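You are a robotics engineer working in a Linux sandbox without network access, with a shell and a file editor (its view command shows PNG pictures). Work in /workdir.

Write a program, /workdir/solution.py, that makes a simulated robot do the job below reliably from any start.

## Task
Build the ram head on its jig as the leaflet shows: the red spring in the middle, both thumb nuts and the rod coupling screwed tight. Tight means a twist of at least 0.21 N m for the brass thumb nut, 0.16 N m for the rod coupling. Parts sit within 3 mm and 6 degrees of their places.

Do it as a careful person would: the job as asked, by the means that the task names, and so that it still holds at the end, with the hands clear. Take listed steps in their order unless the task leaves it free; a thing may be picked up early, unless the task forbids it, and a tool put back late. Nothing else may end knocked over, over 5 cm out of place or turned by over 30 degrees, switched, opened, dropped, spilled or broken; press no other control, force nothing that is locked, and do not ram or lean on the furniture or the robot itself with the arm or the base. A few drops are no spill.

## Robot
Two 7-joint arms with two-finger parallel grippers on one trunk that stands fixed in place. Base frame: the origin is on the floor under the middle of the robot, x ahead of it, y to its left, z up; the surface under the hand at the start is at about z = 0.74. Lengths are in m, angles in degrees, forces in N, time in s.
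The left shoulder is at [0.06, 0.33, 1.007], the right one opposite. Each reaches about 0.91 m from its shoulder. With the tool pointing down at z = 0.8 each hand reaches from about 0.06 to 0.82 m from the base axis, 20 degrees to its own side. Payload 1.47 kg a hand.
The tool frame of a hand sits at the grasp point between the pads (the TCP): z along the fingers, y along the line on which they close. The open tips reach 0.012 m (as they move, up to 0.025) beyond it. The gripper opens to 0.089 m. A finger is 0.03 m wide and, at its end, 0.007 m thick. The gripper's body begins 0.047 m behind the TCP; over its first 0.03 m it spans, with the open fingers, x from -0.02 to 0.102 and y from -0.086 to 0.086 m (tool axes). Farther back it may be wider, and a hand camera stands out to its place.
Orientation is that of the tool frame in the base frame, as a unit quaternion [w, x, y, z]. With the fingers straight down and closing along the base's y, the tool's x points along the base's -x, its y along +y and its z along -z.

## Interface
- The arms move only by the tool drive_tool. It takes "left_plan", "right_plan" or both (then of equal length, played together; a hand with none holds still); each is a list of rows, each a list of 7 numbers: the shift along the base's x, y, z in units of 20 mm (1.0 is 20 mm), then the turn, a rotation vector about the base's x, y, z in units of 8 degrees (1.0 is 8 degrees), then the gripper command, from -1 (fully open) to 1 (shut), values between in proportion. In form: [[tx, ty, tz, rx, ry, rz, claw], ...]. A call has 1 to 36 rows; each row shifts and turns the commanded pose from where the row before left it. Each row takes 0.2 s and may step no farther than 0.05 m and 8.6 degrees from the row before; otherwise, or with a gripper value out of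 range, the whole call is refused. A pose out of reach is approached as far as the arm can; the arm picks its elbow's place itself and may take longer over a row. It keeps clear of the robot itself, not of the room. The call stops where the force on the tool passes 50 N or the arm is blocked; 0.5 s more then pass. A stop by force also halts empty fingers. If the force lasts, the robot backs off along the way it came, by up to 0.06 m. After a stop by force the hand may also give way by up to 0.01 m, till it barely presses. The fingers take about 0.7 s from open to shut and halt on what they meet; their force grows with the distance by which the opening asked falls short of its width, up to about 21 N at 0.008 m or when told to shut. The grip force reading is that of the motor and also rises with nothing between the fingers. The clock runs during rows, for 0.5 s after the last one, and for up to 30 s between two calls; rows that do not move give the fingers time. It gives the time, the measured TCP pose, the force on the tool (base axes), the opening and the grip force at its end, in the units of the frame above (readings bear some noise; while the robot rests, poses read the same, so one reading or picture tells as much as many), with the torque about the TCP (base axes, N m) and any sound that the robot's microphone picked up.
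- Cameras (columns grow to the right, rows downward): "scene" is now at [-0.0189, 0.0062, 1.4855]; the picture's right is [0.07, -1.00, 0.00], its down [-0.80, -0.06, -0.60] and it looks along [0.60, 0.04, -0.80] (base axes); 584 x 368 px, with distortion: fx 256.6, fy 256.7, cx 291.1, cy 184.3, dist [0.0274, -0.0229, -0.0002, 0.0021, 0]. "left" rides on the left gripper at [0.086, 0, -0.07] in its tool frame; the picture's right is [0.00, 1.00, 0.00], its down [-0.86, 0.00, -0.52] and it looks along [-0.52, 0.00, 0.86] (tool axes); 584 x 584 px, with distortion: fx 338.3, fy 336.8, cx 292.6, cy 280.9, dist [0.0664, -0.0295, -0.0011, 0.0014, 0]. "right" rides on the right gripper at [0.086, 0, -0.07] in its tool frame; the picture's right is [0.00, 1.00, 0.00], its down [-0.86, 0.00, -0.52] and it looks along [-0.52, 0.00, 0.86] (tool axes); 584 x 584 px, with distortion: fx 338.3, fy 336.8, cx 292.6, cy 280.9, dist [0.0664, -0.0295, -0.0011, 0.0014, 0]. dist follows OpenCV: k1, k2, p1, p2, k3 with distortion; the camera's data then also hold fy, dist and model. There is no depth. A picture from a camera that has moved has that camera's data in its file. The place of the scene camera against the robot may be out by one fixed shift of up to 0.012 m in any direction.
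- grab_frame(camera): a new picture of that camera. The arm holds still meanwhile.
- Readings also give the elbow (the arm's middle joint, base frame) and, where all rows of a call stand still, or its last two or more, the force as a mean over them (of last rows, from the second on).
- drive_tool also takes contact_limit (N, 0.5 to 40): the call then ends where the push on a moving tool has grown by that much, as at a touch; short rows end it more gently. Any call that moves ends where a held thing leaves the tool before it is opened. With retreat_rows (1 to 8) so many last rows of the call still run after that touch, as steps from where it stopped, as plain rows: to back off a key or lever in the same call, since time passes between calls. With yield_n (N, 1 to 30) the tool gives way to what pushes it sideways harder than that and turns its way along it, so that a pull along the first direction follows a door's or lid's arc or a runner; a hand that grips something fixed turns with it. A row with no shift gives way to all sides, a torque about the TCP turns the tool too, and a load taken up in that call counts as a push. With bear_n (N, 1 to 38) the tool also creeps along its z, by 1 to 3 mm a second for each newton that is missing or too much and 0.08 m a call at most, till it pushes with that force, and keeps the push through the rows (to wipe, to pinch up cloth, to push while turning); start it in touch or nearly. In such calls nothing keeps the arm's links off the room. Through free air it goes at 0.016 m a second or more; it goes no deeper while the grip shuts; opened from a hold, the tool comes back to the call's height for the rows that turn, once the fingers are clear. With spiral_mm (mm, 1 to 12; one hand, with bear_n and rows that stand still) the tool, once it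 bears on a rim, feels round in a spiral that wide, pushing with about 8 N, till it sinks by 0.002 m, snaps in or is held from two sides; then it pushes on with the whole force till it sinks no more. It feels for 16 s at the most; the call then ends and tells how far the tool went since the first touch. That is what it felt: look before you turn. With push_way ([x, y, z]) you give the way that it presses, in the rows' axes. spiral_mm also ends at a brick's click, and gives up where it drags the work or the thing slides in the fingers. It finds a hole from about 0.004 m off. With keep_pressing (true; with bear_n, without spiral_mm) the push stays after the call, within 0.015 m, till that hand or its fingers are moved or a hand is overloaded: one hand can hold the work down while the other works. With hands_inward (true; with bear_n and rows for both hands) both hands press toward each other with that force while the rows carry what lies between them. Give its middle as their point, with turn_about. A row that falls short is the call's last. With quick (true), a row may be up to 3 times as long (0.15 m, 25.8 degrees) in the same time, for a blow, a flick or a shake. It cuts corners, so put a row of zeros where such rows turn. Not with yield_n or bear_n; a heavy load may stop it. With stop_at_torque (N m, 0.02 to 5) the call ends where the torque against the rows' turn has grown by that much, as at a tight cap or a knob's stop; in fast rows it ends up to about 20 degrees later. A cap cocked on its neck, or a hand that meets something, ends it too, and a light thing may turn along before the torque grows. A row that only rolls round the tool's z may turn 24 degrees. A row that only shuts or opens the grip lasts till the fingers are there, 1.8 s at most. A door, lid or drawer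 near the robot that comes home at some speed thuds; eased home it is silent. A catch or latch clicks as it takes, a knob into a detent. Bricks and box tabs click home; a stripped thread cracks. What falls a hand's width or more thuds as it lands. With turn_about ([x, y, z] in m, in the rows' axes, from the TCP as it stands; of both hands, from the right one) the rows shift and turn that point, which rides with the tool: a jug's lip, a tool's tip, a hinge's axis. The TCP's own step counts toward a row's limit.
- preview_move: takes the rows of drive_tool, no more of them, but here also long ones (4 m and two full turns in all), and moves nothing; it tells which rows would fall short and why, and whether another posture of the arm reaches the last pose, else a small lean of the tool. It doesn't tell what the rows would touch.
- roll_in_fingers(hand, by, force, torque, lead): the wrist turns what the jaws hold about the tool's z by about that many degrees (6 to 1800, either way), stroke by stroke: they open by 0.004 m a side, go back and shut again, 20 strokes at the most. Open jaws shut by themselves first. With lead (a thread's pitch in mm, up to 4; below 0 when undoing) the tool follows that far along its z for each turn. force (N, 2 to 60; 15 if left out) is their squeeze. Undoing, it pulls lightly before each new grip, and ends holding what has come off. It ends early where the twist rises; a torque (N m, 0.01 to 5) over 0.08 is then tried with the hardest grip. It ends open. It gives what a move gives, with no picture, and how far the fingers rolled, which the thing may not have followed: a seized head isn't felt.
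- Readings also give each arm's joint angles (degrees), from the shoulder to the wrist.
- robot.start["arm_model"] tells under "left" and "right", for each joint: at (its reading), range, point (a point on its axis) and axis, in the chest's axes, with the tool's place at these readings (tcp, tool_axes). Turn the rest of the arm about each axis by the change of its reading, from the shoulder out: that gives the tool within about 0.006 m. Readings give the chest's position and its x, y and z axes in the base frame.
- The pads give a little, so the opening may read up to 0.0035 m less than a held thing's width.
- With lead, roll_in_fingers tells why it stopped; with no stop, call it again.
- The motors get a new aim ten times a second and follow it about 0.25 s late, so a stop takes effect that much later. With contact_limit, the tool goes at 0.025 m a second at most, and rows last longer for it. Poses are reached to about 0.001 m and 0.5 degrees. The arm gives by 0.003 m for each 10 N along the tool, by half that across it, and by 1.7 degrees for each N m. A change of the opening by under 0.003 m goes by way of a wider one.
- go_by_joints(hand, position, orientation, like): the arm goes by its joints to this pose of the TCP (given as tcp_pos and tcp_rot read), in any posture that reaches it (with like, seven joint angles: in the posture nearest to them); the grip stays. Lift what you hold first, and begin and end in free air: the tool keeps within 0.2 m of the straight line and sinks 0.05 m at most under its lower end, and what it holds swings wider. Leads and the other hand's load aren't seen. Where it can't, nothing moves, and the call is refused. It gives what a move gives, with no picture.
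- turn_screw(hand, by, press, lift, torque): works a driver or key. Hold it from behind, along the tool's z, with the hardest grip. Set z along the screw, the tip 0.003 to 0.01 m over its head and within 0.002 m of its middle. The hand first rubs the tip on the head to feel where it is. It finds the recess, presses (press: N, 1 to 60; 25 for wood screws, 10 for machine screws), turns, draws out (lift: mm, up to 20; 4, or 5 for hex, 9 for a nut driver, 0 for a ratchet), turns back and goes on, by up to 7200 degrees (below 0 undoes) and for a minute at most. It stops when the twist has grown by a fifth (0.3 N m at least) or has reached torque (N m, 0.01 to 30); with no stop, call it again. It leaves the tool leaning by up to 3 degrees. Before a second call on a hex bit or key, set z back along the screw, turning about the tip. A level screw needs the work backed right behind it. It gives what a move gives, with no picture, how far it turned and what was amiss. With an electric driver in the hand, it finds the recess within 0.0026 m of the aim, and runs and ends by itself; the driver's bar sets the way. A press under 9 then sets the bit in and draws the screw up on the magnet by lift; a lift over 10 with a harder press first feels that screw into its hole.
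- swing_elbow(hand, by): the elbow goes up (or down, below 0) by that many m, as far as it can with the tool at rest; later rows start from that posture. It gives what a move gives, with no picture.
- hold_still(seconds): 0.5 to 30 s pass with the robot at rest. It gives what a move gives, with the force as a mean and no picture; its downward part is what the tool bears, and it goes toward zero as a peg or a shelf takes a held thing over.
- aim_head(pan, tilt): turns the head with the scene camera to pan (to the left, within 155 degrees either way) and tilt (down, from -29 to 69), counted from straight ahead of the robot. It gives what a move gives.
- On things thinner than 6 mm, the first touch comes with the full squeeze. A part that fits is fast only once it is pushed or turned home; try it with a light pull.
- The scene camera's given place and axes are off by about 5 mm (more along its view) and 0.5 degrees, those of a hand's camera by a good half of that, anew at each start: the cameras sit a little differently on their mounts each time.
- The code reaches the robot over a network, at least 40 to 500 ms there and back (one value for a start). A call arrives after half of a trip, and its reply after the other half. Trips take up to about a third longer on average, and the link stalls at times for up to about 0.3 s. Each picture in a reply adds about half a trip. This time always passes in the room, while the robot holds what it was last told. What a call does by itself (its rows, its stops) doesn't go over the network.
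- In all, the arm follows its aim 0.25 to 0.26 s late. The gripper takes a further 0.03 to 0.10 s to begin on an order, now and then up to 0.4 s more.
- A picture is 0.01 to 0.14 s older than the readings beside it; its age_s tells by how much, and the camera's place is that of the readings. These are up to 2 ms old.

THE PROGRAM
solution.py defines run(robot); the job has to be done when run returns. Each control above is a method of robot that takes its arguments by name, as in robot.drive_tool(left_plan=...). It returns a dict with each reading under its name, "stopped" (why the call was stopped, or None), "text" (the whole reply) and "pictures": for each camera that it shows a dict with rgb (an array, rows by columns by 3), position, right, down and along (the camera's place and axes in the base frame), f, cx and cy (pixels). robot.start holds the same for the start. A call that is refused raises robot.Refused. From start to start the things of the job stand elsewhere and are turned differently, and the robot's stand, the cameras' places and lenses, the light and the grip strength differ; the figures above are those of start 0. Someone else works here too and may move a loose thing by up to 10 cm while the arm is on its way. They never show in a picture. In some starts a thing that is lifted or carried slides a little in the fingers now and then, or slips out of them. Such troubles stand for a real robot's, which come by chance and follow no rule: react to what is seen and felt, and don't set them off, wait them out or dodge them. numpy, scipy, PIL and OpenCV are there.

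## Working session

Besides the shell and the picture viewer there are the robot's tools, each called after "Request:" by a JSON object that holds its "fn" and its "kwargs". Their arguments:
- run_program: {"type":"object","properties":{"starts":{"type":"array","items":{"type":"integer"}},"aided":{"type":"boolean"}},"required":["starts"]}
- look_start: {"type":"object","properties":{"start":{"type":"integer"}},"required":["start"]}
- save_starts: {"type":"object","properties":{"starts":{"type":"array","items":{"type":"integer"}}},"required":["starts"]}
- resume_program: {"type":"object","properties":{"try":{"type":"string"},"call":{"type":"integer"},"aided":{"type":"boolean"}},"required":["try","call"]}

Start 0 reads:
t: 0.0
left_tcp_pos: [0.385, 0.2569, 1.1004]
left_tcp_rot: [0.0, -0.001, 1.0, 0.0]
left_force: [0.5, 0.2, 0.8]
left_wrist_torque: [0.02, 0.03, -0.02]
left_finger_gap: 0.0886
left_finger_force: 0.0
left_joint angles: [73.4, -41.1, -39.7, 119.7, -24.9, 93.8, -140.4]
left_elbow: [0.0451, 0.4962, 1.254]
right_tcp_pos: [0.3887, -0.047, 1.0905]
right_tcp_rot: [0.0, 0.0, 1.0, 0.0]
right_force: [-0.1, 0.3, -0.1]
right_wrist_torque: [0.03, -0.04, -0.02]
right_finger_gap: 0.0891
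right_finger_force: 0.0
right_joint angles: [35.7, -8.6, 4.5, 106.0, 0.7, 82.6, -139.9]
right_elbow: [0.0645, -0.322, 1.3064]
chest position: [0.0, 0.0002, 1.007]
chest axes: [[1.0, 0.0004, 0.0], [-0.0004, 1.0, 0.0], [0.0, 0.0, 1.0]]
head pan, tilt: [4.3, 53.2]
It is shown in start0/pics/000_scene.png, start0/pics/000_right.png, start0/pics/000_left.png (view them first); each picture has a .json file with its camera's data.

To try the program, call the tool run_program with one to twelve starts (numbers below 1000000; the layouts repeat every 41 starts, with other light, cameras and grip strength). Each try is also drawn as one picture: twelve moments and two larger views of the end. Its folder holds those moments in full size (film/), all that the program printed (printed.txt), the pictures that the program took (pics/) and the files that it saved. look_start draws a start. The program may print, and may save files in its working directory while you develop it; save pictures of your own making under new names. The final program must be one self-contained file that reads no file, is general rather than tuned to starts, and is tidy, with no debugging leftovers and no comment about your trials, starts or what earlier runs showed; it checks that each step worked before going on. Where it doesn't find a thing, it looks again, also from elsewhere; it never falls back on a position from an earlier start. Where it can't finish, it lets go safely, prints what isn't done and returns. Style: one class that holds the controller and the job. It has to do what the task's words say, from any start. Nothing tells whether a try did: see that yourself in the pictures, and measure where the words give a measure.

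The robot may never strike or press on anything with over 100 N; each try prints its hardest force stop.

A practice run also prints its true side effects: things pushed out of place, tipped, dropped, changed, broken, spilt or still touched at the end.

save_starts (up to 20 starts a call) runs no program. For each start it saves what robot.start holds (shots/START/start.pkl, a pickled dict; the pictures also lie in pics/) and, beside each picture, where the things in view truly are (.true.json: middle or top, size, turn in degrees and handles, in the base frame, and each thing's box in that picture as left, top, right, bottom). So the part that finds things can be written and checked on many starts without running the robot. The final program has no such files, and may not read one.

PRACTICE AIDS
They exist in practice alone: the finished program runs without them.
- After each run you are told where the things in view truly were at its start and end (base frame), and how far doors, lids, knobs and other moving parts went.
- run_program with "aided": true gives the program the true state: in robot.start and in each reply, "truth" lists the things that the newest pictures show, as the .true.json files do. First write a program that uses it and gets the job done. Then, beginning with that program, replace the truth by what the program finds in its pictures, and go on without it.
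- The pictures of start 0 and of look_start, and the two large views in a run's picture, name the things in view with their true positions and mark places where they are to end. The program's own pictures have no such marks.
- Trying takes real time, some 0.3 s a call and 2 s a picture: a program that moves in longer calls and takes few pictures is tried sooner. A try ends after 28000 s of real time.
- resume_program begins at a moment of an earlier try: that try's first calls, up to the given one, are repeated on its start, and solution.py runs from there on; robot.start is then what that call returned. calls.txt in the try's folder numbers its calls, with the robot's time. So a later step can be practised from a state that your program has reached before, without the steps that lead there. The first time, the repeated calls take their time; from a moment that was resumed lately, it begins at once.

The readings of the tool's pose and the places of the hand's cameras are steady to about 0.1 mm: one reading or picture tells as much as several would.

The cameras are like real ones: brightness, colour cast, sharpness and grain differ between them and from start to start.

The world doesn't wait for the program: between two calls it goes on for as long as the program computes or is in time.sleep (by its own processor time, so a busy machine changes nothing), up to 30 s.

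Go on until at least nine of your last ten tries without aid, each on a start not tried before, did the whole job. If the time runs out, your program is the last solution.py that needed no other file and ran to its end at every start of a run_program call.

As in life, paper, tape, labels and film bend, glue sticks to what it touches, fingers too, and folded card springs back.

```bash
cd /workdir; ls -laR . | head -50; cat start0/pics/*.json; nproc; free -g; python3 -c "import cv2, scipy, numpy; print(cv2.__version__, scipy.__version__, numpy.__version__)"
```

```text
.:
total 16
drwxr-xr-x  4 agent agent 4096 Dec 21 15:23 .
drwxr-xr-x 22 root  root  4096 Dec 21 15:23 ..
drwxr-xr-x  2 agent agent 4096 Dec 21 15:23 pics
drwxr-xr-x  3 agent agent 4096 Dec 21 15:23 start0

./pics:
total 8
drwxr-xr-x 2 agent agent 4096 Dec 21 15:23 .
drwxr-xr-x 4 agent agent 4096 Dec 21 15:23 ..

./start0:
total 12
drwxr-xr-x 3 agent agent 4096 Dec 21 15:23 .
drwxr-xr-x 4 agent agent 4096 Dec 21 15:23 ..
drwxr-xr-x 2 agent agent 4096 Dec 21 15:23 pics

./start0/pics:
total 1096
drwxr-xr-x 2 agent agent   4096 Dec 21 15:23 .
drwxr-xr-x 3 agent agent   4096 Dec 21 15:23 ..
-rw-r--r-- 1 agent agent    273 Jan  1  1970 000_left.json
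-rw-r--r-- 1 agent agent 395709 Jan  1  1970 000_left.png
-rw-r--r-- 1 agent agent    272 Jan  1  1970 000_right.json
-rw-r--r-- 1 agent agent 406801 Jan  1  1970 000_right.png
-rw-r--r-- 1 agent agent    276 Jan  1  1970 000_scene.json
-rw-r--r-- 1 agent agent 293061 Jan  1  1970 000_scene.png
{"position": [0.2989, 0.2565, 1.1709], "right": [-0.001, 1.0, 0.0003], "down": [0.8556, 0.0008, 0.5175], "along": [0.5175, 0.0007, -0.8556], "f": 338.3, "cx": 292.6, "cy": 280.9, "fy": 336.8, "dist": [0.0664, -0.0295, -0.0011, 0.0014, 0], "model": "radial", "age_s": 0.052}{"position": [0.302, -0.0471, 1.1611], "right": [-0.0007, 1.0, 0.0004], "down": [0.856, 0.0004, 0.5169], "along": [0.5169, 0.0008, -0.856], "f": 338.3, "cx": 292.6, "cy": 280.9, "fy": 336.8, "dist": [0.0664, -0.0295, -0.0011, 0.0014, 0], "model": "radial", "age_s": 0.028}{"position": [-0.0189, 0.0062, 1.4855], "right": [0.0745, -0.9972, 0.0], "down": [-0.798, -0.0596, -0.5997], "along": [0.598, 0.0447, -0.8002], "f": 256.6, "cx": 291.1, "cy": 184.3, "fy": 256.7, "dist": [0.0274, -0.0229, -0.0002, 0.0021, 0], "model": "radial", "age_s": 0.033}2
               total        used        free      shared  buff/cache   available
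Mem:               3           0           3           0           0           3
Swap:              0           0           0
4.12.0 1.16.1 2.3.5
```

View /workdir/start0/pics/000_scene.png

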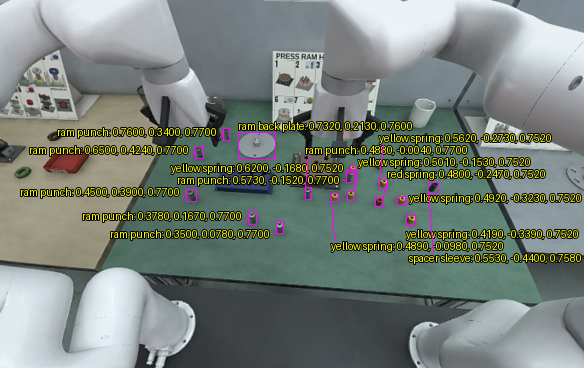

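View /workdir/start0/pics/000_right.png

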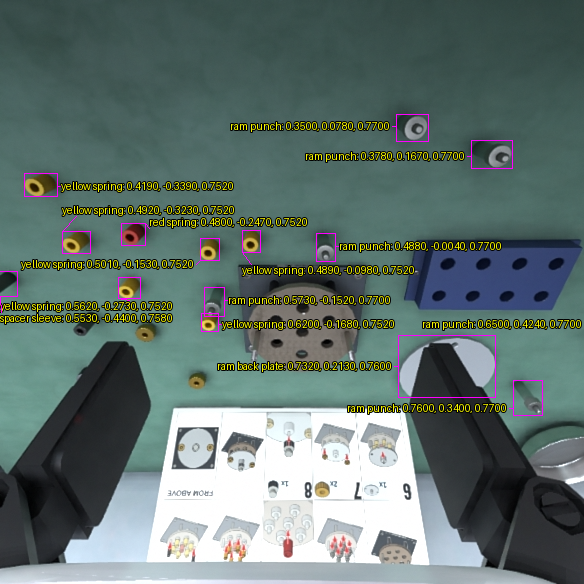

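View /workdir/start0/pics/000_left.png

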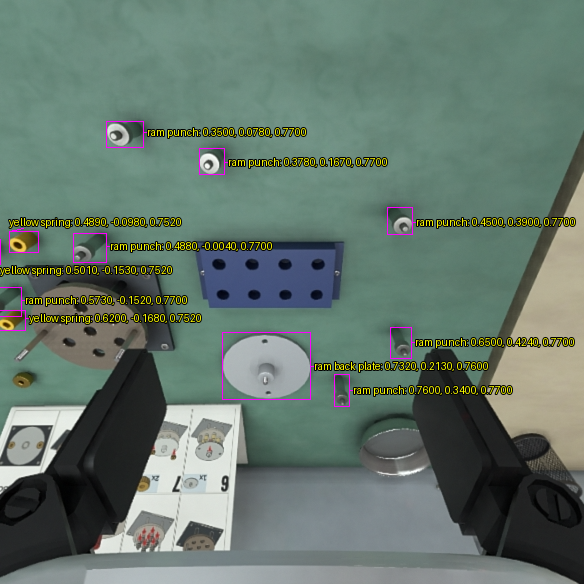

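Request:
{"fn": "save_starts", "kwargs": {"starts": [0,1,2,3,4,5,6,7,8,9,10,11,12,13,14,15,16,17,18,19]}}

```text
shots/0: start.pkl, pics/000_scene.true.json, pics/000_right.true.json, pics/000_left.true.json
shots/1: start.pkl, pics/000_scene.true.json, pics/000_right.true.json, pics/000_left.true.json
shots/2: start.pkl, pics/000_scene.true.json, pics/000_right.true.json, pics/000_left.true.json
shots/3: start.pkl, pics/000_scene.true.json, pics/000_right.true.json, pics/000_left.true.json
shots/4: start.pkl, pics/000_scene.true.json, pics/000_right.true.json, pics/000_left.true.json
shots/5: start.pkl, pics/000_scene.true.json, pics/000_right.true.json, pics/000_left.true.json
shots/6: start.pkl, pics/000_scene.true.json, pics/000_right.true.json, pics/000_left.true.json
shots/7: start.pkl, pics/000_scene.true.json, pics/000_right.true.json, pics/000_left.true.json
shots/8: start.pkl, pics/000_scene.true.json, pics/000_right.true.json, pics/000_left.true.json
shots/9: start.pkl, pics/000_scene.true.json, pics/000_right.true.json, pics/000_left.true.json
shots/10: start.pkl, pics/000_scene.true.json, pics/000_right.true.json, pics/000_left.true.json
shots/11: start.pkl, pics/000_scene.true.json, pics/000_right.true.json, pics/000_left.true.json
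shots/12: start.pkl, pics/000_scene.true.json, pics/000_right.true.json, pics/000_left.true.json
shots/13: start.pkl, pics/000_scene.true.json, pics/000_right.true.json, pics/000_left.true.json
shots/14: start.pkl, pics/000_scene.true.json, pics/000_right.true.json, pics/000_left.true.json
shots/15: start.pkl, pics/000_scene.true.json, pics/000_right.true.json, pics/000_left.true.json
shots/16: start.pkl, pics/000_scene.true.json, pics/000_right.true.json, pics/000_left.true.json
shots/17: start.pkl, pics/000_scene.true.json, pics/000_right.true.json, pics/000_left.true.json
shots/18: start.pkl, pics/000_scene.true.json, pics/000_right.true.json, pics/000_left.true.json
shots/19: start.pkl, pics/000_scene.true.json, pics/000_right.true.json, pics/000_left.true.json
```

Request:
{"fn": "look_start", "kwargs": {"start": 1}}

```text
t: 0.0
left_tcp_pos: [0.4489, 0.212, 1.0326]
left_tcp_rot: [0.0, 0.0, 1.0, 0.0]
left_force: [0.0, -0.2, 0.1]
left_wrist_torque: [0.0, 0.0, 0.02]
left_finger_gap: 0.0887
left_finger_force: 0.1
left_joint angles: [73.0, -22.2, -47.8, 120.2, -16.8, 75.8, -148.4]
left_elbow: [0.0761, 0.4186, 1.2933]
right_tcp_pos: [0.4264, -0.1802, 1.0629]
right_tcp_rot: [0.001, 0.0, 1.0, 0.0]
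right_force: [-0.2, -0.2, 0.0]
right_wrist_torque: [-0.04, 0.01, -0.01]
right_finger_gap: 0.0889
right_finger_force: 0.0
right_joint angles: [83.1, -27.3, -48.5, 117.1, -20.4, 82.3, -139.2]
right_elbow: [0.0876, -0.439, 1.2819]
chest position: [-0.0001, 0.0, 1.0071]
chest axes: [[1.0, 0.0004, 0.0], [-0.0004, 1.0, 0.0], [0.0, 0.0, 1.0]]
head pan, tilt: [-4.0, 53.4]
pictures: runs/002_start1/pics/000_scene.png, runs/002_start1/pics/000_right.png, runs/002_start1/pics/000_left.png
```

```bash
cd /workdir; ls shots/0 shots/0/pics; for f in shots/0/pics/*.true.json; do echo $f; cat $f; echo; done; python3 -c "
import pickle
d=pickle.load(open('shots/0/start.pkl','rb'))
for k,v in d.items():
    if k=='pictures':
        for c,p in v.items(): print(c,{a:(b.shape if a=='rgb' else b) for a,b in p.items()})
    else: print(k,':',v)
"
```

```text
shots/0:
pics
start.pkl

shots/0/pics:
000_left.json
000_left.png
000_left.true.json
000_right.json
000_right.png
000_right.true.json
000_scene.json
000_scene.png
000_scene.true.json
shots/0/pics/000_left.true.json
{"time_s": 0.0, "things": [{"name": "ram punch", "centre": [0.378, 0.167, 0.77], "size": [0.022, 0.022, 0.06], "yaw": 39.0, "tilt": 0, "foot_top_z": [0.74, 0.8], "box": [199, 148, 224, 174]}, {"name": "red spring", "centre": [0.48, -0.247, 0.752], "size": [0.02, 0.019, 0.025], "yaw": -73.0, "tilt": 0, "foot_top_z": [0.74, 0.765]}, {"name": "ram punch", "centre": [0.76, 0.34, 0.77], "size": [0.022, 0.022, 0.06], "yaw": -134.0, "tilt": 0, "foot_top_z": [0.74, 0.8], "box": [334, 374, 349, 406]}, {"name": "yellow spring", "centre": [0.419, -0.339, 0.752], "size": [0.02, 0.019, 0.025], "yaw": -77.0, "tilt": 0, "foot_top_z": [0.74, 0.765]}, {"name": "ram punch", "centre": [0.35, 0.078, 0.77], "size": [0.022, 0.022, 0.06], "yaw": -73.0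, "tilt": 0, "foot_top_z": [0.74, 0.8], "box": [106, 121, 143, 147]}, {"name": "yellow spring", "centre": [0.62, -0.168, 0.752], "size": [0.02, 0.019, 0.025], "yaw": -89.0, "tilt": 0, "foot_top_z": [0.74, 0.765], "box": [-1, 310, 25, 330]}, {"name": "ram punch", "centre": [0.573, -0.152, 0.77], "size": [0.022, 0.022, 0.06], "yaw": -156.0, "tilt": 0, "foot_top_z": [0.74, 0.8], "box": [-15, 287, 21, 316]}, {"name": "yellow spring", "centre": [0.501, -0.153, 0.752], "size": [0.02, 0.019, 0.025], "yaw": -85.0, "tilt": 0, "foot_top_z": [0.74, 0.765], "box": [-15, 239, 0, 260]}, {"name": "ram punch", "centre": [0.45, 0.39, 0.77], "size": [0.022, 0.022, 0.06], "yaw": -47.0, "tilt": 0, "foot_top_z": [0.74, 0.8], "box": [387, 207, 412, 234]}, {"name": "yellow spring", "centre": [0.492, -0.323, 0.752], "size": [0.02, 0.019, 0.025], "yaw": -111.0, "tilt": 0, "foot_top_z": [0.74, 0.765]}, {"name": "ram punch", "centre": [0.488, -0.004, 0.77], "size": [0.022, 0.022, 0.06], "yaw": 3.0, "tilt": 0, "foot_top_z": [0.74, 0.8], "box": [73, 233, 106, 262]}, {"name": "yellow spring", "centre": [0.489, -0.098, 0.752], "size": [0.02, 0.019, 0.025], "yaw": -97.0, "tilt": 0, "foot_top_z": [0.74, 0.765], "box": [9, 231, 38, 252]}, {"name": "ram punch", "centre": [0.65, 0.424, 0.77], "size": [0.022, 0.022, 0.06], "yaw": -135.0, "tilt": 0, "foot_top_z": [0.74, 0.8], "box": [390, 327, 411, 358]}, {"name": "yellow spring", "centre": [0.562, -0.273, 0.752], "size": [0.02, 0.019, 0.025], "yaw": 54.0, "tilt": 0, "foot_top_z": [0.74, 0.765]}, {"name": "ram back plate", "centre": [0.732, 0.213, 0.76], "size": [0.152, 0.152, 0.041], "yaw": -179.0, "tilt": 0, "foot_top_z": [0.74, 0.781], "box": [222, 332, 310, 399]}, {"name": "spacer sleeve", "centre": [0.553, -0.44, 0.758], "size": [0.018, 0.017, 0.036], "yaw":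 -83.0, "tilt": 0, "foot_top_z": [0.74, 0.776]}]}
shots/0/pics/000_right.true.json
{"time_s": 0.0, "things": [{"name": "ram punch", "centre": [0.378, 0.167, 0.77], "size": [0.022, 0.022, 0.06], "yaw": 39.0, "tilt": 0, "foot_top_z": [0.74, 0.8], "box": [471, 140, 512, 168]}, {"name": "red spring", "centre": [0.48, -0.247, 0.752], "size": [0.02, 0.019, 0.025], "yaw": -73.0, "tilt": 0, "foot_top_z": [0.74, 0.765], "box": [121, 223, 145, 245]}, {"name": "ram punch", "centre": [0.76, 0.34, 0.77], "size": [0.022, 0.022, 0.06], "yaw": -134.0, "tilt": 0, "foot_top_z": [0.74, 0.8], "box": [513, 380, 542, 415]}, {"name": "yellow spring", "centre": [0.419, -0.339, 0.752], "size": [0.02, 0.019, 0.025], "yaw": -77.0, "tilt": 0, "foot_top_z": [0.74, 0.765], "box": [24, 173, 57, 196]}, {"name": "ram punch", "centre": [0.35, 0.078, 0.77], "size": [0.022, 0.022, 0.06], "yaw": -73.0, "tilt": 0, "foot_top_z": [0.74, 0.8], "box": [396, 114, 428, 141]}, {"name": "yellow spring", "centre": [0.62, -0.168, 0.752], "size": [0.02, 0.019, 0.025], "yaw": -89.0, "tilt": 0, "foot_top_z": [0.74, 0.765], "box": [201, 313, 218, 331]}, {"name": "ram punch", "centre": [0.573, -0.152, 0.77], "size": [0.022, 0.022, 0.06], "yaw": -156.0, "tilt": 0, "foot_top_z": [0.74, 0.8], "box": [204, 287, 224, 316]}, {"name": "yellow spring", "centre": [0.501, -0.153, 0.752], "size": [0.02, 0.019, 0.025], "yaw": -85.0, "tilt": 0, "foot_top_z": [0.74, 0.765], "box": [200, 238, 219, 260]}, {"name": "ram punch", "centre": [0.45, 0.39, 0.77], "size": [0.022, 0.022, 0.06], "yaw": -47.0, "tilt": 0, "foot_top_z": [0.74, 0.8]}, {"name": "yellow spring", "centre": [0.492, -0.323, 0.752], "size": [0.02, 0.019, 0.025], "yaw": -111.0, "tilt": 0, "foot_top_z": [0.74, 0.765], "box": [62, 231, 90, 253]}, {"name": "ram punch", "centre":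 [0.488, -0.004, 0.77], "size": [0.022, 0.022, 0.06], "yaw": 3.0, "tilt": 0, "foot_top_z": [0.74, 0.8], "box": [316, 233, 335, 261]}, {"name": "yellow spring", "centre": [0.489, -0.098, 0.752], "size": [0.02, 0.019, 0.025], "yaw": -97.0, "tilt": 0, "foot_top_z": [0.74, 0.765], "box": [242, 230, 260, 252]}, {"name": "ram punch", "centre": [0.65, 0.424, 0.77], "size": [0.022, 0.022, 0.06], "yaw": -135.0, "tilt": 0, "foot_top_z": [0.74, 0.8], "box": [593, 330, 602, 344]}, {"name": "yellow spring", "centre": [0.562, -0.273, 0.752], "size": [0.02, 0.019, 0.025], "yaw": 54.0, "tilt": 0, "foot_top_z": [0.74, 0.765], "box": [118, 277, 140, 298]}, {"name": "ram back plate", "centre": [0.732, 0.213, 0.76], "size": [0.152, 0.152, 0.041], "yaw": -179.0, "tilt": 0, "foot_top_z": [0.74, 0.781], "box": [398, 335, 495, 397]}, {"name": "spacer sleeve", "centre": [0.553, -0.44, 0.758], "size": [0.018, 0.017, 0.036], "yaw": -83.0, "tilt": 0, "foot_top_z": [0.74, 0.776], "box": [-15, 271, 17, 296]}]}
shots/0/pics/000_scene.true.json
{"time_s": 0.0, "things": [{"name": "ram punch", "centre": [0.378, 0.167, 0.77], "size": [0.022, 0.022, 0.06], "yaw": 39.0, "tilt": 0, "foot_top_z": [0.74, 0.8], "box": [248, 211, 256, 224]}, {"name": "red spring", "centre": [0.48, -0.247, 0.752], "size": [0.02, 0.019, 0.025], "yaw": -73.0, "tilt": 0, "foot_top_z": [0.74, 0.765], "box": [375, 197, 383, 206]}, {"name": "ram punch", "centre": [0.76, 0.34, 0.77], "size": [0.022, 0.022, 0.06], "yaw": -134.0, "tilt": 0, "foot_top_z": [0.74, 0.8], "box": [223, 128, 229, 140]}, {"name": "yellow spring", "centre": [0.419, -0.339, 0.752], "size": [0.02, 0.019, 0.025], "yaw": -77.0, "tilt": 0, "foot_top_z": [0.74, 0.765], "box": [406, 215, 415, 224]}, {"name": "ram punch", "centre": [0.35, 0.078, 0.77], "size": [0.022, 0.022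, 0.06], "yaw": -73.0, "tilt": 0, "foot_top_z": [0.74, 0.8], "box": [276, 221, 283, 233]}, {"name": "yellow spring", "centre": [0.62, -0.168, 0.752], "size": [0.02, 0.019, 0.025], "yaw": -89.0, "tilt": 0, "foot_top_z": [0.74, 0.765], "box": [350, 165, 355, 172]}, {"name": "ram punch", "centre": [0.573, -0.152, 0.77], "size": [0.022, 0.022, 0.06], "yaw": -156.0, "tilt": 0, "foot_top_z": [0.74, 0.8], "box": [346, 170, 354, 182]}, {"name": "yellow spring", "centre": [0.501, -0.153, 0.752], "size": [0.02, 0.019, 0.025], "yaw": -85.0, "tilt": 0, "foot_top_z": [0.74, 0.765], "box": [347, 191, 354, 200]}, {"name": "ram punch", "centre": [0.45, 0.39, 0.77], "size": [0.022, 0.022, 0.06], "yaw": -47.0, "tilt": 0, "foot_top_z": [0.74, 0.8], "box": [186, 189, 196, 201]}, {"name": "yellow spring", "centre": [0.492, -0.323, 0.752], "size": [0.02, 0.019, 0.025], "yaw": -111.0, "tilt": 0, "foot_top_z": [0.74, 0.765], "box": [397, 196, 405, 205]}, {"name": "ram punch", "centre": [0.488, -0.004, 0.77], "size": [0.022, 0.022, 0.06], "yaw": 3.0, "tilt": 0, "foot_top_z": [0.74, 0.8], "box": [305, 187, 311, 199]}, {"name": "yellow spring", "centre": [0.489, -0.098, 0.752], "size": [0.02, 0.019, 0.025], "yaw": -97.0, "tilt": 0, "foot_top_z": [0.74, 0.765], "box": [331, 193, 338, 201]}, {"name": "ram punch", "centre": [0.65, 0.424, 0.77], "size": [0.022, 0.022, 0.06], "yaw": -135.0, "tilt": 0, "foot_top_z": [0.74, 0.8], "box": [195, 146, 203, 158]}, {"name": "yellow spring", "centre": [0.562, -0.273, 0.752], "size": [0.02, 0.019, 0.025], "yaw": 54.0, "tilt": 0, "foot_top_z": [0.74, 0.765], "box": [379, 179, 387, 188]}, {"name": "ram back plate", "centre": [0.732, 0.213, 0.76], "size": [0.152, 0.152, 0.041], "yaw": -179.0, "tilt": 0, "foot_top_z": [0.74, 0.781], "box": [238, 132, 275, 159]}, {"name":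 "spacer sleeve", "centre": [0.553, -0.44, 0.758], "size": [0.018, 0.017, 0.036], "yaw": -83.0, "tilt": 0, "foot_top_z": [0.74, 0.776], "box": [428, 182, 438, 192]}]}
stopped : None
text : t: 0.0
left_tcp_pos: [0.385, 0.2569, 1.1004]
left_tcp_rot: [0.0, -0.001, 1.0, 0.0]
left_force: [0.5, 0.2, 0.8]
left_wrist_torque: [0.02, 0.03, -0.02]
left_finger_gap: 0.0886
left_finger_force: 0.0
left_joint angles: [73.4, -41.1, -39.7, 119.7, -24.9, 93.8, -140.4]
left_elbow: [0.0451, 0.4962, 1.254]
right_tcp_pos: [0.3887, -0.047, 1.0905]
right_tcp_rot: [0.0, 0.0, 1.0, 0.0]
right_force: [-0.1, 0.3, -0.1]
right_wrist_torque: [0.03, -0.04, -0.02]
right_finger_gap: 0.0891
right_finger_force: 0.0
right_joint angles: [35.7, -8.6, 4.5, 106.0, 0.7, 82.6, -139.9]
right_elbow: [0.0645, -0.322, 1.3064]
chest position: [0.0, 0.0002, 1.007]
chest axes: [[1.0, 0.0004, 0.0], [-0.0004, 1.0, 0.0], [0.0, 0.0, 1.0]]
head pan, tilt: [4.3, 53.2]
t : 0.0
left_tcp_pos : [0.385, 0.2569, 1.1004]
left_tcp_rot : [0.0, -0.001, 1.0, 0.0]
left_force : [0.5, 0.2, 0.8]
left_wrist_torque : [0.02, 0.03, -0.02]
left_finger_gap : 0.0886
left_finger_force : 0.0
left_joint angles : [73.4, -41.1, -39.7, 119.7, -24.9, 93.8, -140.4]
left_elbow : [0.0451, 0.4962, 1.254]
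right_tcp_pos : [0.3887, -0.047, 1.0905]
right_tcp_rot : [0.0, 0.0, 1.0, 0.0]
right_force : [-0.1, 0.3, -0.1]
right_wrist_torque : [0.03, -0.04, -0.02]
right_finger_gap : 0.0891
right_finger_force : 0.0
right_joint angles : [35.7, -8.6, 4.5, 106.0, 0.7, 82.6, -139.9]
right_elbow : [0.0645, -0.322, 1.3064]
chest position : [0.0, 0.0002, 1.007]
chest axes : [[1.0, 0.0004, 0.0], [-0.0004, 1.0, 0.0], [0.0, 0.0, 1.0]]
head pan, tilt : [4.3, 53.2]
scene {'position': array([-0.0189,  0.0062,  1.4855]), 'right': array([ 0.0745, -0.9972,  0.    ]), 'down': array([-0.798 , -0.0596, -0.5997]), 'along': array([ 0.598 ,  0.0447, -0.8002]), 'f': 256.6, 'cx': 291.1, 'cy': 184.3, 'fy': 256.7, 'dist': array([ 0.0274, -0.0229, -0.0002,  0.0021,  0.    ]), 'model': 'radial', 'age_s': 0.033, 'rgb': (368, 584, 3)}
right {'position': array([ 0.302 , -0.0471,  1.1611]), 'right': array([-7.e-04,  1.e+00,  4.e-04]), 'down': array([8.560e-01, 4.000e-04, 5.169e-01]), 'along': array([ 5.169e-01,  8.000e-04, -8.560e-01]), 'f': 338.3, 'cx': 292.6, 'cy': 280.9, 'fy': 336.8, 'dist': array([ 0.0664, -0.0295, -0.0011,  0.0014,  0.    ]), 'model': 'radial', 'age_s': 0.028, 'rgb': (584, 584, 3)}
left {'position': array([0.2989, 0.2565, 1.1709]), 'right': array([-1.e-03,  1.e+00,  3.e-04]), 'down': array([8.556e-01, 8.000e-04, 5.175e-01]), 'along': array([ 5.175e-01,  7.000e-04, -8.556e-01]), 'f': 338.3, 'cx': 292.6, 'cy': 280.9, 'fy': 336.8, 'dist': array([ 0.0664, -0.0295, -0.0011,  0.0014,  0.    ]), 'model': 'radial', 'age_s': 0.052, 'rgb': (584, 584, 3)}
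arm_model : {'left': {'at': [73.36, -41.1, -39.69, 119.71, -24.92, 93.76, -140.35], 'range': [[-175.0, 175.0], [-116.0, 118.0], [-175.0, 175.0], [-3.0, 181.0], [-175.0, 175.0], [-95.0, 178.0], [-175.0, 175.0]], 'point': [[0.06, 0.33, 0.0], [0.06, 0.33, 0.0], [0.0049, 0.5146, 0.2208], [0.0457, 0.495, 0.2473], [0.3263, 0.3053, 0.3401], [0.3263, 0.3053, 0.3401], [0.3849, 0.2568, 0.2431]], 'axis': [[0.0, 0.0, -1.0], [0.9581, 0.2863, 0.0], [0.1882, -0.6299, -0.7535], [0.5996, 0.6814, -0.4198], [-0.7689, 0.636, -0.0659], [0.6373, 0.7706, 0.0007], [-0.0007, -0.0003, 1.0]], 'slides': [False, False, False, False, False, False, False], 'tcp': [0.385, 0.2569, 0.0933], 'tool_axes': [[-1.0, -0.0009, -0.0007], [-0.0009, 1.0, 0.0003], [0.0007, 0.0003, -1.0]]}, 'right': {'at': [35.71, -8.65, 4.54, 106.03, 0.69, 82.59, -139.91], 'range': [[-175.0, 175.0], [-116.0, 118.0], [-175.0, 175.0], [-3.0, 181.0], [-175.0, 175.0], [-95.0, 178.0], [-175.0, 175.0]], 'point': [[0.06, -0.33, 0.0], [0.06, -0.33, 0.0], [0.0242, -0.3557, 0.2897], [0.0638, -0.3221, 0.2975], [0.3306, -0.0962, 0.3303], [0.3306, -0.0962, 0.3303], [0.3887, -0.0472, 0.2333]], 'axis': [[0.0, 0.0, 1.0], [-0.5837, 0.812, 0.0], [-0.1221, -0.0878, 0.9886], [-0.6454, 0.7638, -0.0119], [0.7584, 0.6389, -0.1289], [-0.6443, 0.7648, 0.0], [0.0, 0.0001, -1.0]], 'slides': [False, False, False, False, False, False, False], 'tcp': [0.3887, -0.0472, 0.0835], 'tool_axes': [[-1.0, -0.0004, 0.0], [-0.0004, 1.0, 0.0001], [0.0, 0.0001, -1.0]]}}
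```

View /workdir/runs/002_start1/pics/000_scene.png

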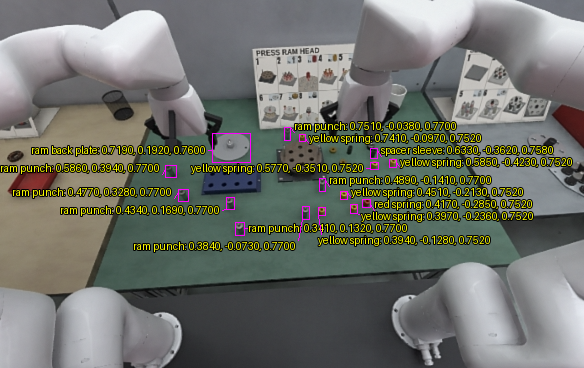

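View /workdir/runs/002_start1/pics/000_right.png

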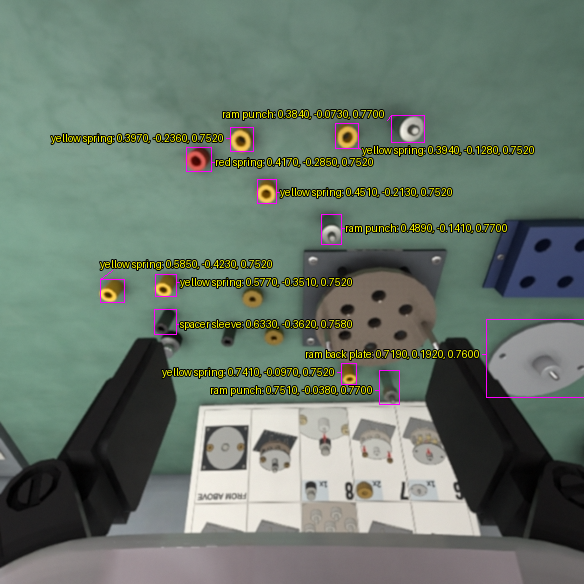

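```bash
cd /workdir; mkdir -p dev; cat > dev/base.py <<'EOF'
import numpy as np, cv2, pickle
from scipy.spatial.transform import Rotation as Rot

def quat_to_R(q):
    return Rot.from_quat([q[1], q[2], q[3], q[0]]).as_matrix()
def R_to_quat(R):
    q = Rot.from_matrix(R).as_quat()
    return [float(q[3]), float(q[0]), float(q[1]), float(q[2])]
DOWN = np.diag([-1., 1., -1.])
def Rz(d): return Rot.from_euler('z', d, degrees=True).as_matrix()
def Ry(d): return Rot.from_euler('y', d, degrees=True).as_matrix()
def Rx(d): return Rot.from_euler('x', d, degrees=True).as_matrix()

class B:
    def __init__(s, robot):
        s.r = robot; s.last = robot.start
        s.grip = {'left': -1., 'right': -1.}
        s.n = 0
    def pose(s, h):
        return np.array(s.last[h+'_tcp_pos'], float), quat_to_R(s.last[h+'_tcp_rot'])
    def rows(s, h, p, R, step=0.04, ang=8.0, g=None, p0=None, R0=None):
        if p0 is None: p0, R0 = s.pose(h)
        if R is None: R = R0
        d = np.array(p) - p0
        rv = Rot.from_matrix(R @ R0.T).as_rotvec(degrees=True)
        n = int(max(1, np.ceil(np.linalg.norm(d)/step), np.ceil(np.linalg.norm(rv)/ang)))
        if g is not None: s.grip[h] = g
        return [[*map(float, d/n/0.02), *map(float, rv/n/8), float(s.grip[h])] for _ in range(n)]
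    def drive(s, h, rows, **kw):
        for i in range(0, len(rows), 36):
            s.last = s.r.drive_tool(**{h+'_plan': rows[i:i+36]}, **kw)
            if s.last['stopped']:
                print('stopped', s.last['stopped']); break
        return s.last
    def move(s, h, p, R=None, step=0.04, g=None, **kw):
        r = s.drive(h, s.rows(h, p, R, step, g=g), **kw)
        q, Q = s.pose(h)
        print(h, 'to', np.round(p, 4), 'err', np.round((q-np.array(p))*1000, 1), 'ang', None if R is None else np.round(Rot.from_matrix(Q@R.T).as_rotvec(degrees=True), 2), r[h+'_joint angles'], 't', r['t'])
        return r
    def snap(s, cam, name=None):
        r = s.r.grab_frame(camera=cam)
        pic = r['pictures'][cam]
        s.n += 1
        with open('pic_%02d_%s.pkl' % (s.n, name or cam), 'wb') as f:
            pickle.dump({'pic': pic, 'read': {k: v for k, v in r.items() if k != 'pictures'}}, f)
        return pic
EOF
cat > dev/ex1.py <<'EOF'
def run(robot):
    b = B(robot)
    h = 'right'
    r = b.move(h, [0.55, -0.03, 1.05], Ry(-25) @ DOWN)
    print(r.keys(), r.get('pictures', {}).keys()); print(r['text'])
    b.snap(h)
    b.move(h, [0.68, 0.0, 1.0], Ry(-35) @ DOWN); b.snap(h)
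    b.move(h, [0.72, -0.07, 0.96], Ry(-35) @ DOWN); b.snap(h)
    b.move(h, [0.72, 0.07, 0.96], Ry(-35) @ DOWN); b.snap(h)
    b.move(h, [0.6, 0.0, 0.98], Ry(20) @ DOWN); b.snap(h)
    b.move(h, [0.62, 0.0, 0.90], Ry(0) @ DOWN); b.snap(h)
    b.move(h, [0.6, -0.3, 0.90], Ry(0) @ DOWN); b.snap(h)
    b.move(h, [0.6, -0.3, 0.82], Ry(0) @ DOWN); b.snap(h)
    b.move(h, [0.45, -0.3, 1.0], Ry(0) @ DOWN); b.snap(h)
    print(b.last['text'])
    b.snap('scene')
EOF
cat dev/base.py dev/ex1.py > solution.py
```

```text
(no output)
```

Request:
{"fn": "run_program", "kwargs": {"starts": [0], "aided": true}}

```text
start 0: the program ran to its end; ended at 26 s after 19 calls; force stops 0; side effects: none; picture: runs/003_start0/film.png
truly, at the start (base frame, m): ram punch middle [0.378, 0.167, 0.77], turned 39.0 degrees; red spring middle [0.48, -0.247, 0.752], turned -73.0 degrees; ram punch middle [0.76, 0.34, 0.77], turned -134.0 degrees; yellow spring middle [0.419, -0.339, 0.752], turned -77.0 degrees; ram punch middle [0.35, 0.078, 0.77], turned -73.0 degrees; yellow spring middle [0.62, -0.168, 0.752], turned -89.0 degrees; ram punch middle [0.573, -0.152, 0.77], turned -156.0 degrees; yellow spring middle [0.501, -0.153, 0.752], turned -85.0 degrees; ram punch middle [0.45, 0.39, 0.77], turned -47.0 degrees; yellow spring middle [0.492, -0.323, 0.752], turned -111.0 degrees; ram punch middle [0.488, -0.004, 0.77], turned 3.0 degrees; yellow spring middle [0.489, -0.098, 0.752], turned -97.0 degrees; ram punch middle [0.65, 0.424, 0.77], turned -135.0 degrees; yellow spring middle [0.562, -0.273, 0.752], turned 54.0 degrees; ram back plate middle [0.732, 0.213, 0.76], turned -179.0 degrees; spacer sleeve middle [0.553, -0.44, 0.758], turned -83.0 degrees
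truly, at the end (base frame, m): ram punch middle [0.378, 0.167, 0.77], turned 39.0 degrees; red spring middle [0.48, -0.247, 0.752], turned -73.0 degrees; ram punch middle [0.76, 0.34, 0.77], turned -134.0 degrees; yellow spring middle [0.419, -0.339, 0.752], turned -77.0 degrees; ram punch middle [0.35, 0.078, 0.77], turned -73.0 degrees; yellow spring middle [0.62, -0.168, 0.752], turned -89.0 degrees; ram punch middle [0.573, -0.152, 0.77], turned -156.0 degrees; yellow spring middle [0.501, -0.153, 0.752], turned -85.0 degrees; ram punch middle [0.45, 0.39, 0.77], turned -47.0 degrees; yellow spring middle [0.492, -0.323, 0.752], turned -111.0 degrees; ram punch middle [0.488, -0.004, 0.77], turned 3.0 degrees; yellow spring middle [0.489, -0.098, 0.752], turned -97.0 degrees; ram punch middle [0.65, 0.424, 0.77], turned -135.0 degrees; yellow spring middle [0.562, -0.273, 0.752], turned 54.0 degrees; ram back plate middle [0.732, 0.213, 0.76], turned -179.0 degrees; spacer sleeve middle [0.553, -0.44, 0.758], turned -83.0 degrees
wrist_torque: [-0.02, 0.03, -0.03]
left_finger_gap: 0.0886
left_finger_force: 0.1
left_joint angles: [73.3, -41.1, -39.7, 119.7, -24.9, 93.8, -140.3]
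left_elbow: [0.0453, 0.4961, 1.2528]
right_tcp_pos: [0.5485, -0.0302, 1.0506]
right_tcp_rot: [0.214, -0.001, 0.977, -0.001]
right_force: [-0.5, -0.4, 0.9]
right_wrist_torque: [-0.01, 0.0, -0.03]
right_finger_gap: 0.0891
right_finger_force: 0.0
right_joint angles: [32.5, 3.2, 3.7, 106.7, -18.7, 51.3, -134.5]
right_elbow: [0.1162, -0.2887, 1.2972]
right joints allow a turn about the tool's z of: [310.0, -40.0]
chest position: [-0.0001, 0.0002, 1.007]
chest axes: [[1.0, 0.0, 0.0001], [0.0, 1.0, 0.0], [-0.0001, 0.0, 1.0]]
head pan, tilt: [4.3, 53.2]
right to [0.68 0.   1.  ] err [ 2.   0.  -1.9] ang [-0.11 -0.06 -0.03] [31.4, 25.8, 0.3, 89.3, -29.8, 37.9, -129.0] t 5.1
right to [ 0.72 -0.07  0.96] err [-0.1  2.4  2. ] ang [ 0.36 -0.06 -0.01] [23.2, 27.9, 0.5, 92.9, -27.9, 29.2, -135.4] t 7.1
right to [0.72 0.07 0.96] err [ 1.1  0.  -0.1] ang [-0.11 -0.02 -0.03] [35.9, 44.0, -0.9, 66.4, -28.0, 43.6, -128.6] t 9.6
right to [0.6  0.   0.98] err [35.  17.6 -5.3] ang [ -0.13 -16.1   -0.09] [28.2, 58.9, 9.5, 25.4, -6.1, 99.3, -147.4] t 12.3
right to [0.62 0.   0.9 ] err [-0.5 -0.9 -1.1] ang [0.23 0.34 0.  ] [23.3, 40.0, 10.7, 71.8, -6.9, 69.1, -146.0] t 14.6
right to [ 0.6 -0.3  0.9] err [0.2 0.3 0.2] ang [-0.23  0.11  0.  ] [-0.7, 17.4, 4.4, 106.1, -1.8, 56.8, -175.5] t 17.8
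right to [ 0.6  -0.3   0.82] err [ 1.6 -0.9 -1.1] ang [ 0.34 -0.46  0.11] [-1.4, 24.2, 4.7, 110.8, -2.3, 44.6, -175.5] t 20.0
right to [ 0.45 -0.3   1.  ] err [-3.   0.5 -0.3] ang [-0.11  0.   -0.11] [-95.8, 45.8, 119.2, 125.8, -39.2, 83.0, -141.2] t 24.6
t: 24.6
left_tcp_pos: [0.3851, 0.2569, 1.1004]
left_tcp_rot: [0.0, -0.001, 1.0, 0.0]
left_force: [-0.1, -0.1, -0.8]
left_wrist_torque: [-0.03, 0.01, -0.04]
left_finger_gap: 0.0886
left_finger_force: 0.1
left_joint angles: [73.3, -41.1, -39.7, 119.7, -24.9, 93.7, -140.4]
left_elbow: [0.0453, 0.4961, 1.2528]
right_tcp_pos: [0.447, -0.2995, 0.9997]
right_tcp_rot: [0.0, 0.001, 1.0, -0.001]
right_force: [0.4, -0.7, -1.2]
right_wrist_torque: [-0.03, 0.0, -0.04]
right_finger_gap: 0.0891
right_finger_force: 0.1
right_joint angles: [-95.8, 45.8, 119.2, 125.8, -39.2, 83.0, -141.2]
right_elbow: [0.086, -0.5276, 1.23]
right joints allow a turn about the tool's z of: [350.0, -60.0]
chest position: [0.0, 0.0002, 1.007]
chest axes: [[1.0, 0.0, 0.0], [0.0, 1.0, 0.0], [0.0, 0.0, 1.0]]
head pan, tilt: [4.3, 53.2]
```

```bash
cd /workdir; ls -R runs/003_start0; cat runs/003_start0/printed.txt | head -20; cat runs/003_start0/calls.txt
```

```text
runs/003_start0:
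calls.txt
film
film.png
pic_01_right.pkl
pic_02_right.pkl
pic_03_right.pkl
pic_04_right.pkl
pic_05_right.pkl
pic_06_right.pkl
pic_07_right.pkl
pic_08_right.pkl
pic_09_right.pkl
pic_10_scene.pkl
pics
printed.txt
solution.py

runs/003_start0/film:
00_0s.png
01_5s.png
02_5s.png
03_13s.png
04_13s.png
05_18s.png
06_18s.png
07_25s.png
08_25s.png
09_26s.png
10_26s.png
11_26s.png

runs/003_start0/pics:
000_left.json
000_left.png
000_right.json
000_right.png
000_scene.json
000_scene.png
002_right.json
002_right.png
005_right.json
005_right.png
007_right.json
007_right.png
009_right.json
009_right.png
012_right.json
012_right.png
014_right.json
014_right.png
017_right.json
017_right.png
019_right.json
019_right.png
022_right.json
022_right.png
023_scene.json
023_scene.png
right to [ 0.55 -0.03  1.05] err [-1.5 -0.2  0.6] ang [-0.14  0.29  0.09] [32.5, 3.2, 3.7, 106.7, -18.7, 51.3, -134.5] t 1.9
dict_keys(['stopped', 'text', 't', 'left_tcp_pos', 'left_tcp_rot', 'left_force', 'left_wrist_torque', 'left_finger_gap', 'left_finger_force', 'left_joint angles', 'left_elbow', 'right_tcp_pos', 'right_tcp_rot', 'right_force', 'right_wrist_torque', 'right_finger_gap', 'right_finger_force', 'right_joint angles', 'right_elbow', "right joints allow a turn about the tool's z of", 'chest position', 'chest axes', 'head pan, tilt', 'truth', 'pictures']) dict_keys([])
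t: 1.9
left_tcp_pos: [0.3849, 0.2569, 1.1004]
left_tcp_rot: [0.001, -0.001, 1.0, 0.0]
left_force: [0.4, 0.2, 0.7]
left_wrist_torque: [-0.02, 0.03, -0.03]
left_finger_gap: 0.0886
left_finger_force: 0.1
left_joint angles: [73.3, -41.1, -39.7, 119.7, -24.9, 93.8, -140.3]
left_elbow: [0.0453, 0.4961, 1.2528]
right_tcp_pos: [0.5485, -0.0302, 1.0506]
right_tcp_rot: [0.214, -0.001, 0.977, -0.001]
right_force: [-0.5, -0.4, 0.9]
right_wrist_torque: [-0.01, 0.0, -0.03]
right_finger_gap: 0.0891
right_finger_force: 0.0
right_joint angles: [32.5, 3.2, 3.7, 106.7, -18.7, 51.3, -134.5]
right_elbow: [0.1162, -0.2887, 1.2972]
right joints allow a turn about the tool's z of: [310.0, -40.0]
1 1.9 s drive_tool
2 2.4 s grab_frame
3 5.1 s drive_tool
4 5.5 s grab_frame
5 7.1 s drive_tool
6 7.4 s grab_frame
7 9.6 s drive_tool
8 10.0 s grab_frame
9 12.3 s drive_tool
10 12.7 s grab_frame
11 14.6 s drive_tool
12 14.9 s grab_frame
13 17.8 s drive_tool
14 18.1 s grab_frame
15 20.0 s drive_tool
16 20.3 s grab_frame
17 24.6 s drive_tool
18 24.9 s grab_frame
19 25.5 s grab_frame
```

View /workdir/runs/003_start0/film.png

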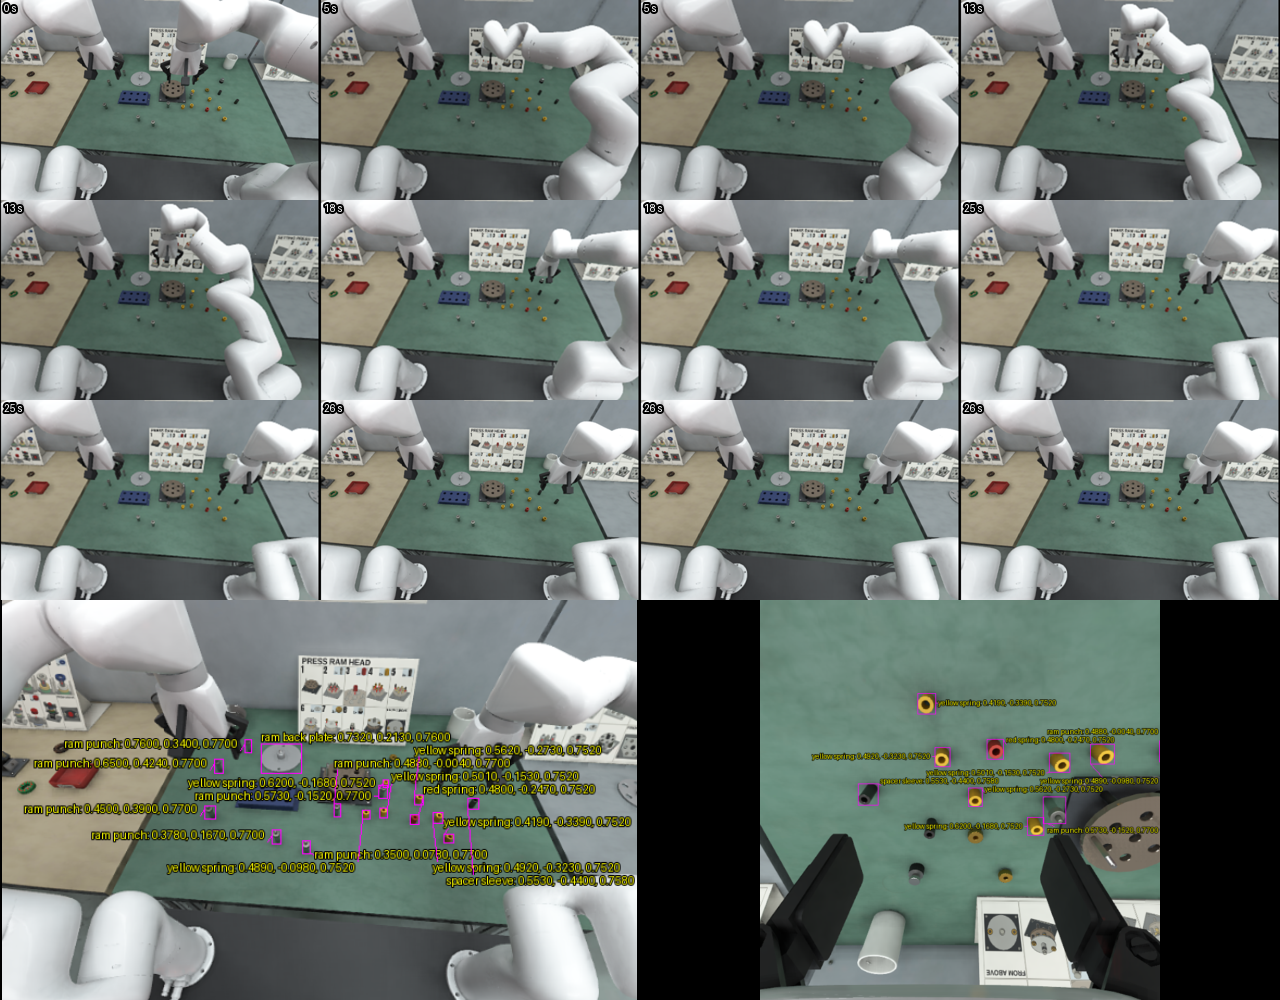

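```bash
cd /workdir; python3 -c "
import cv2
for n in ['002','005','007','009']:
    im=cv2.imread('runs/003_start0/pics/%s_right.png'%n)
    im=cv2.rotate(im,cv2.ROTATE_180)
    cv2.imwrite('pics/l%s.png'%n,cv2.resize(im,None,fx=2,fy=2,interpolation=cv2.INTER_CUBIC))
"
```

```text
(no output)
```

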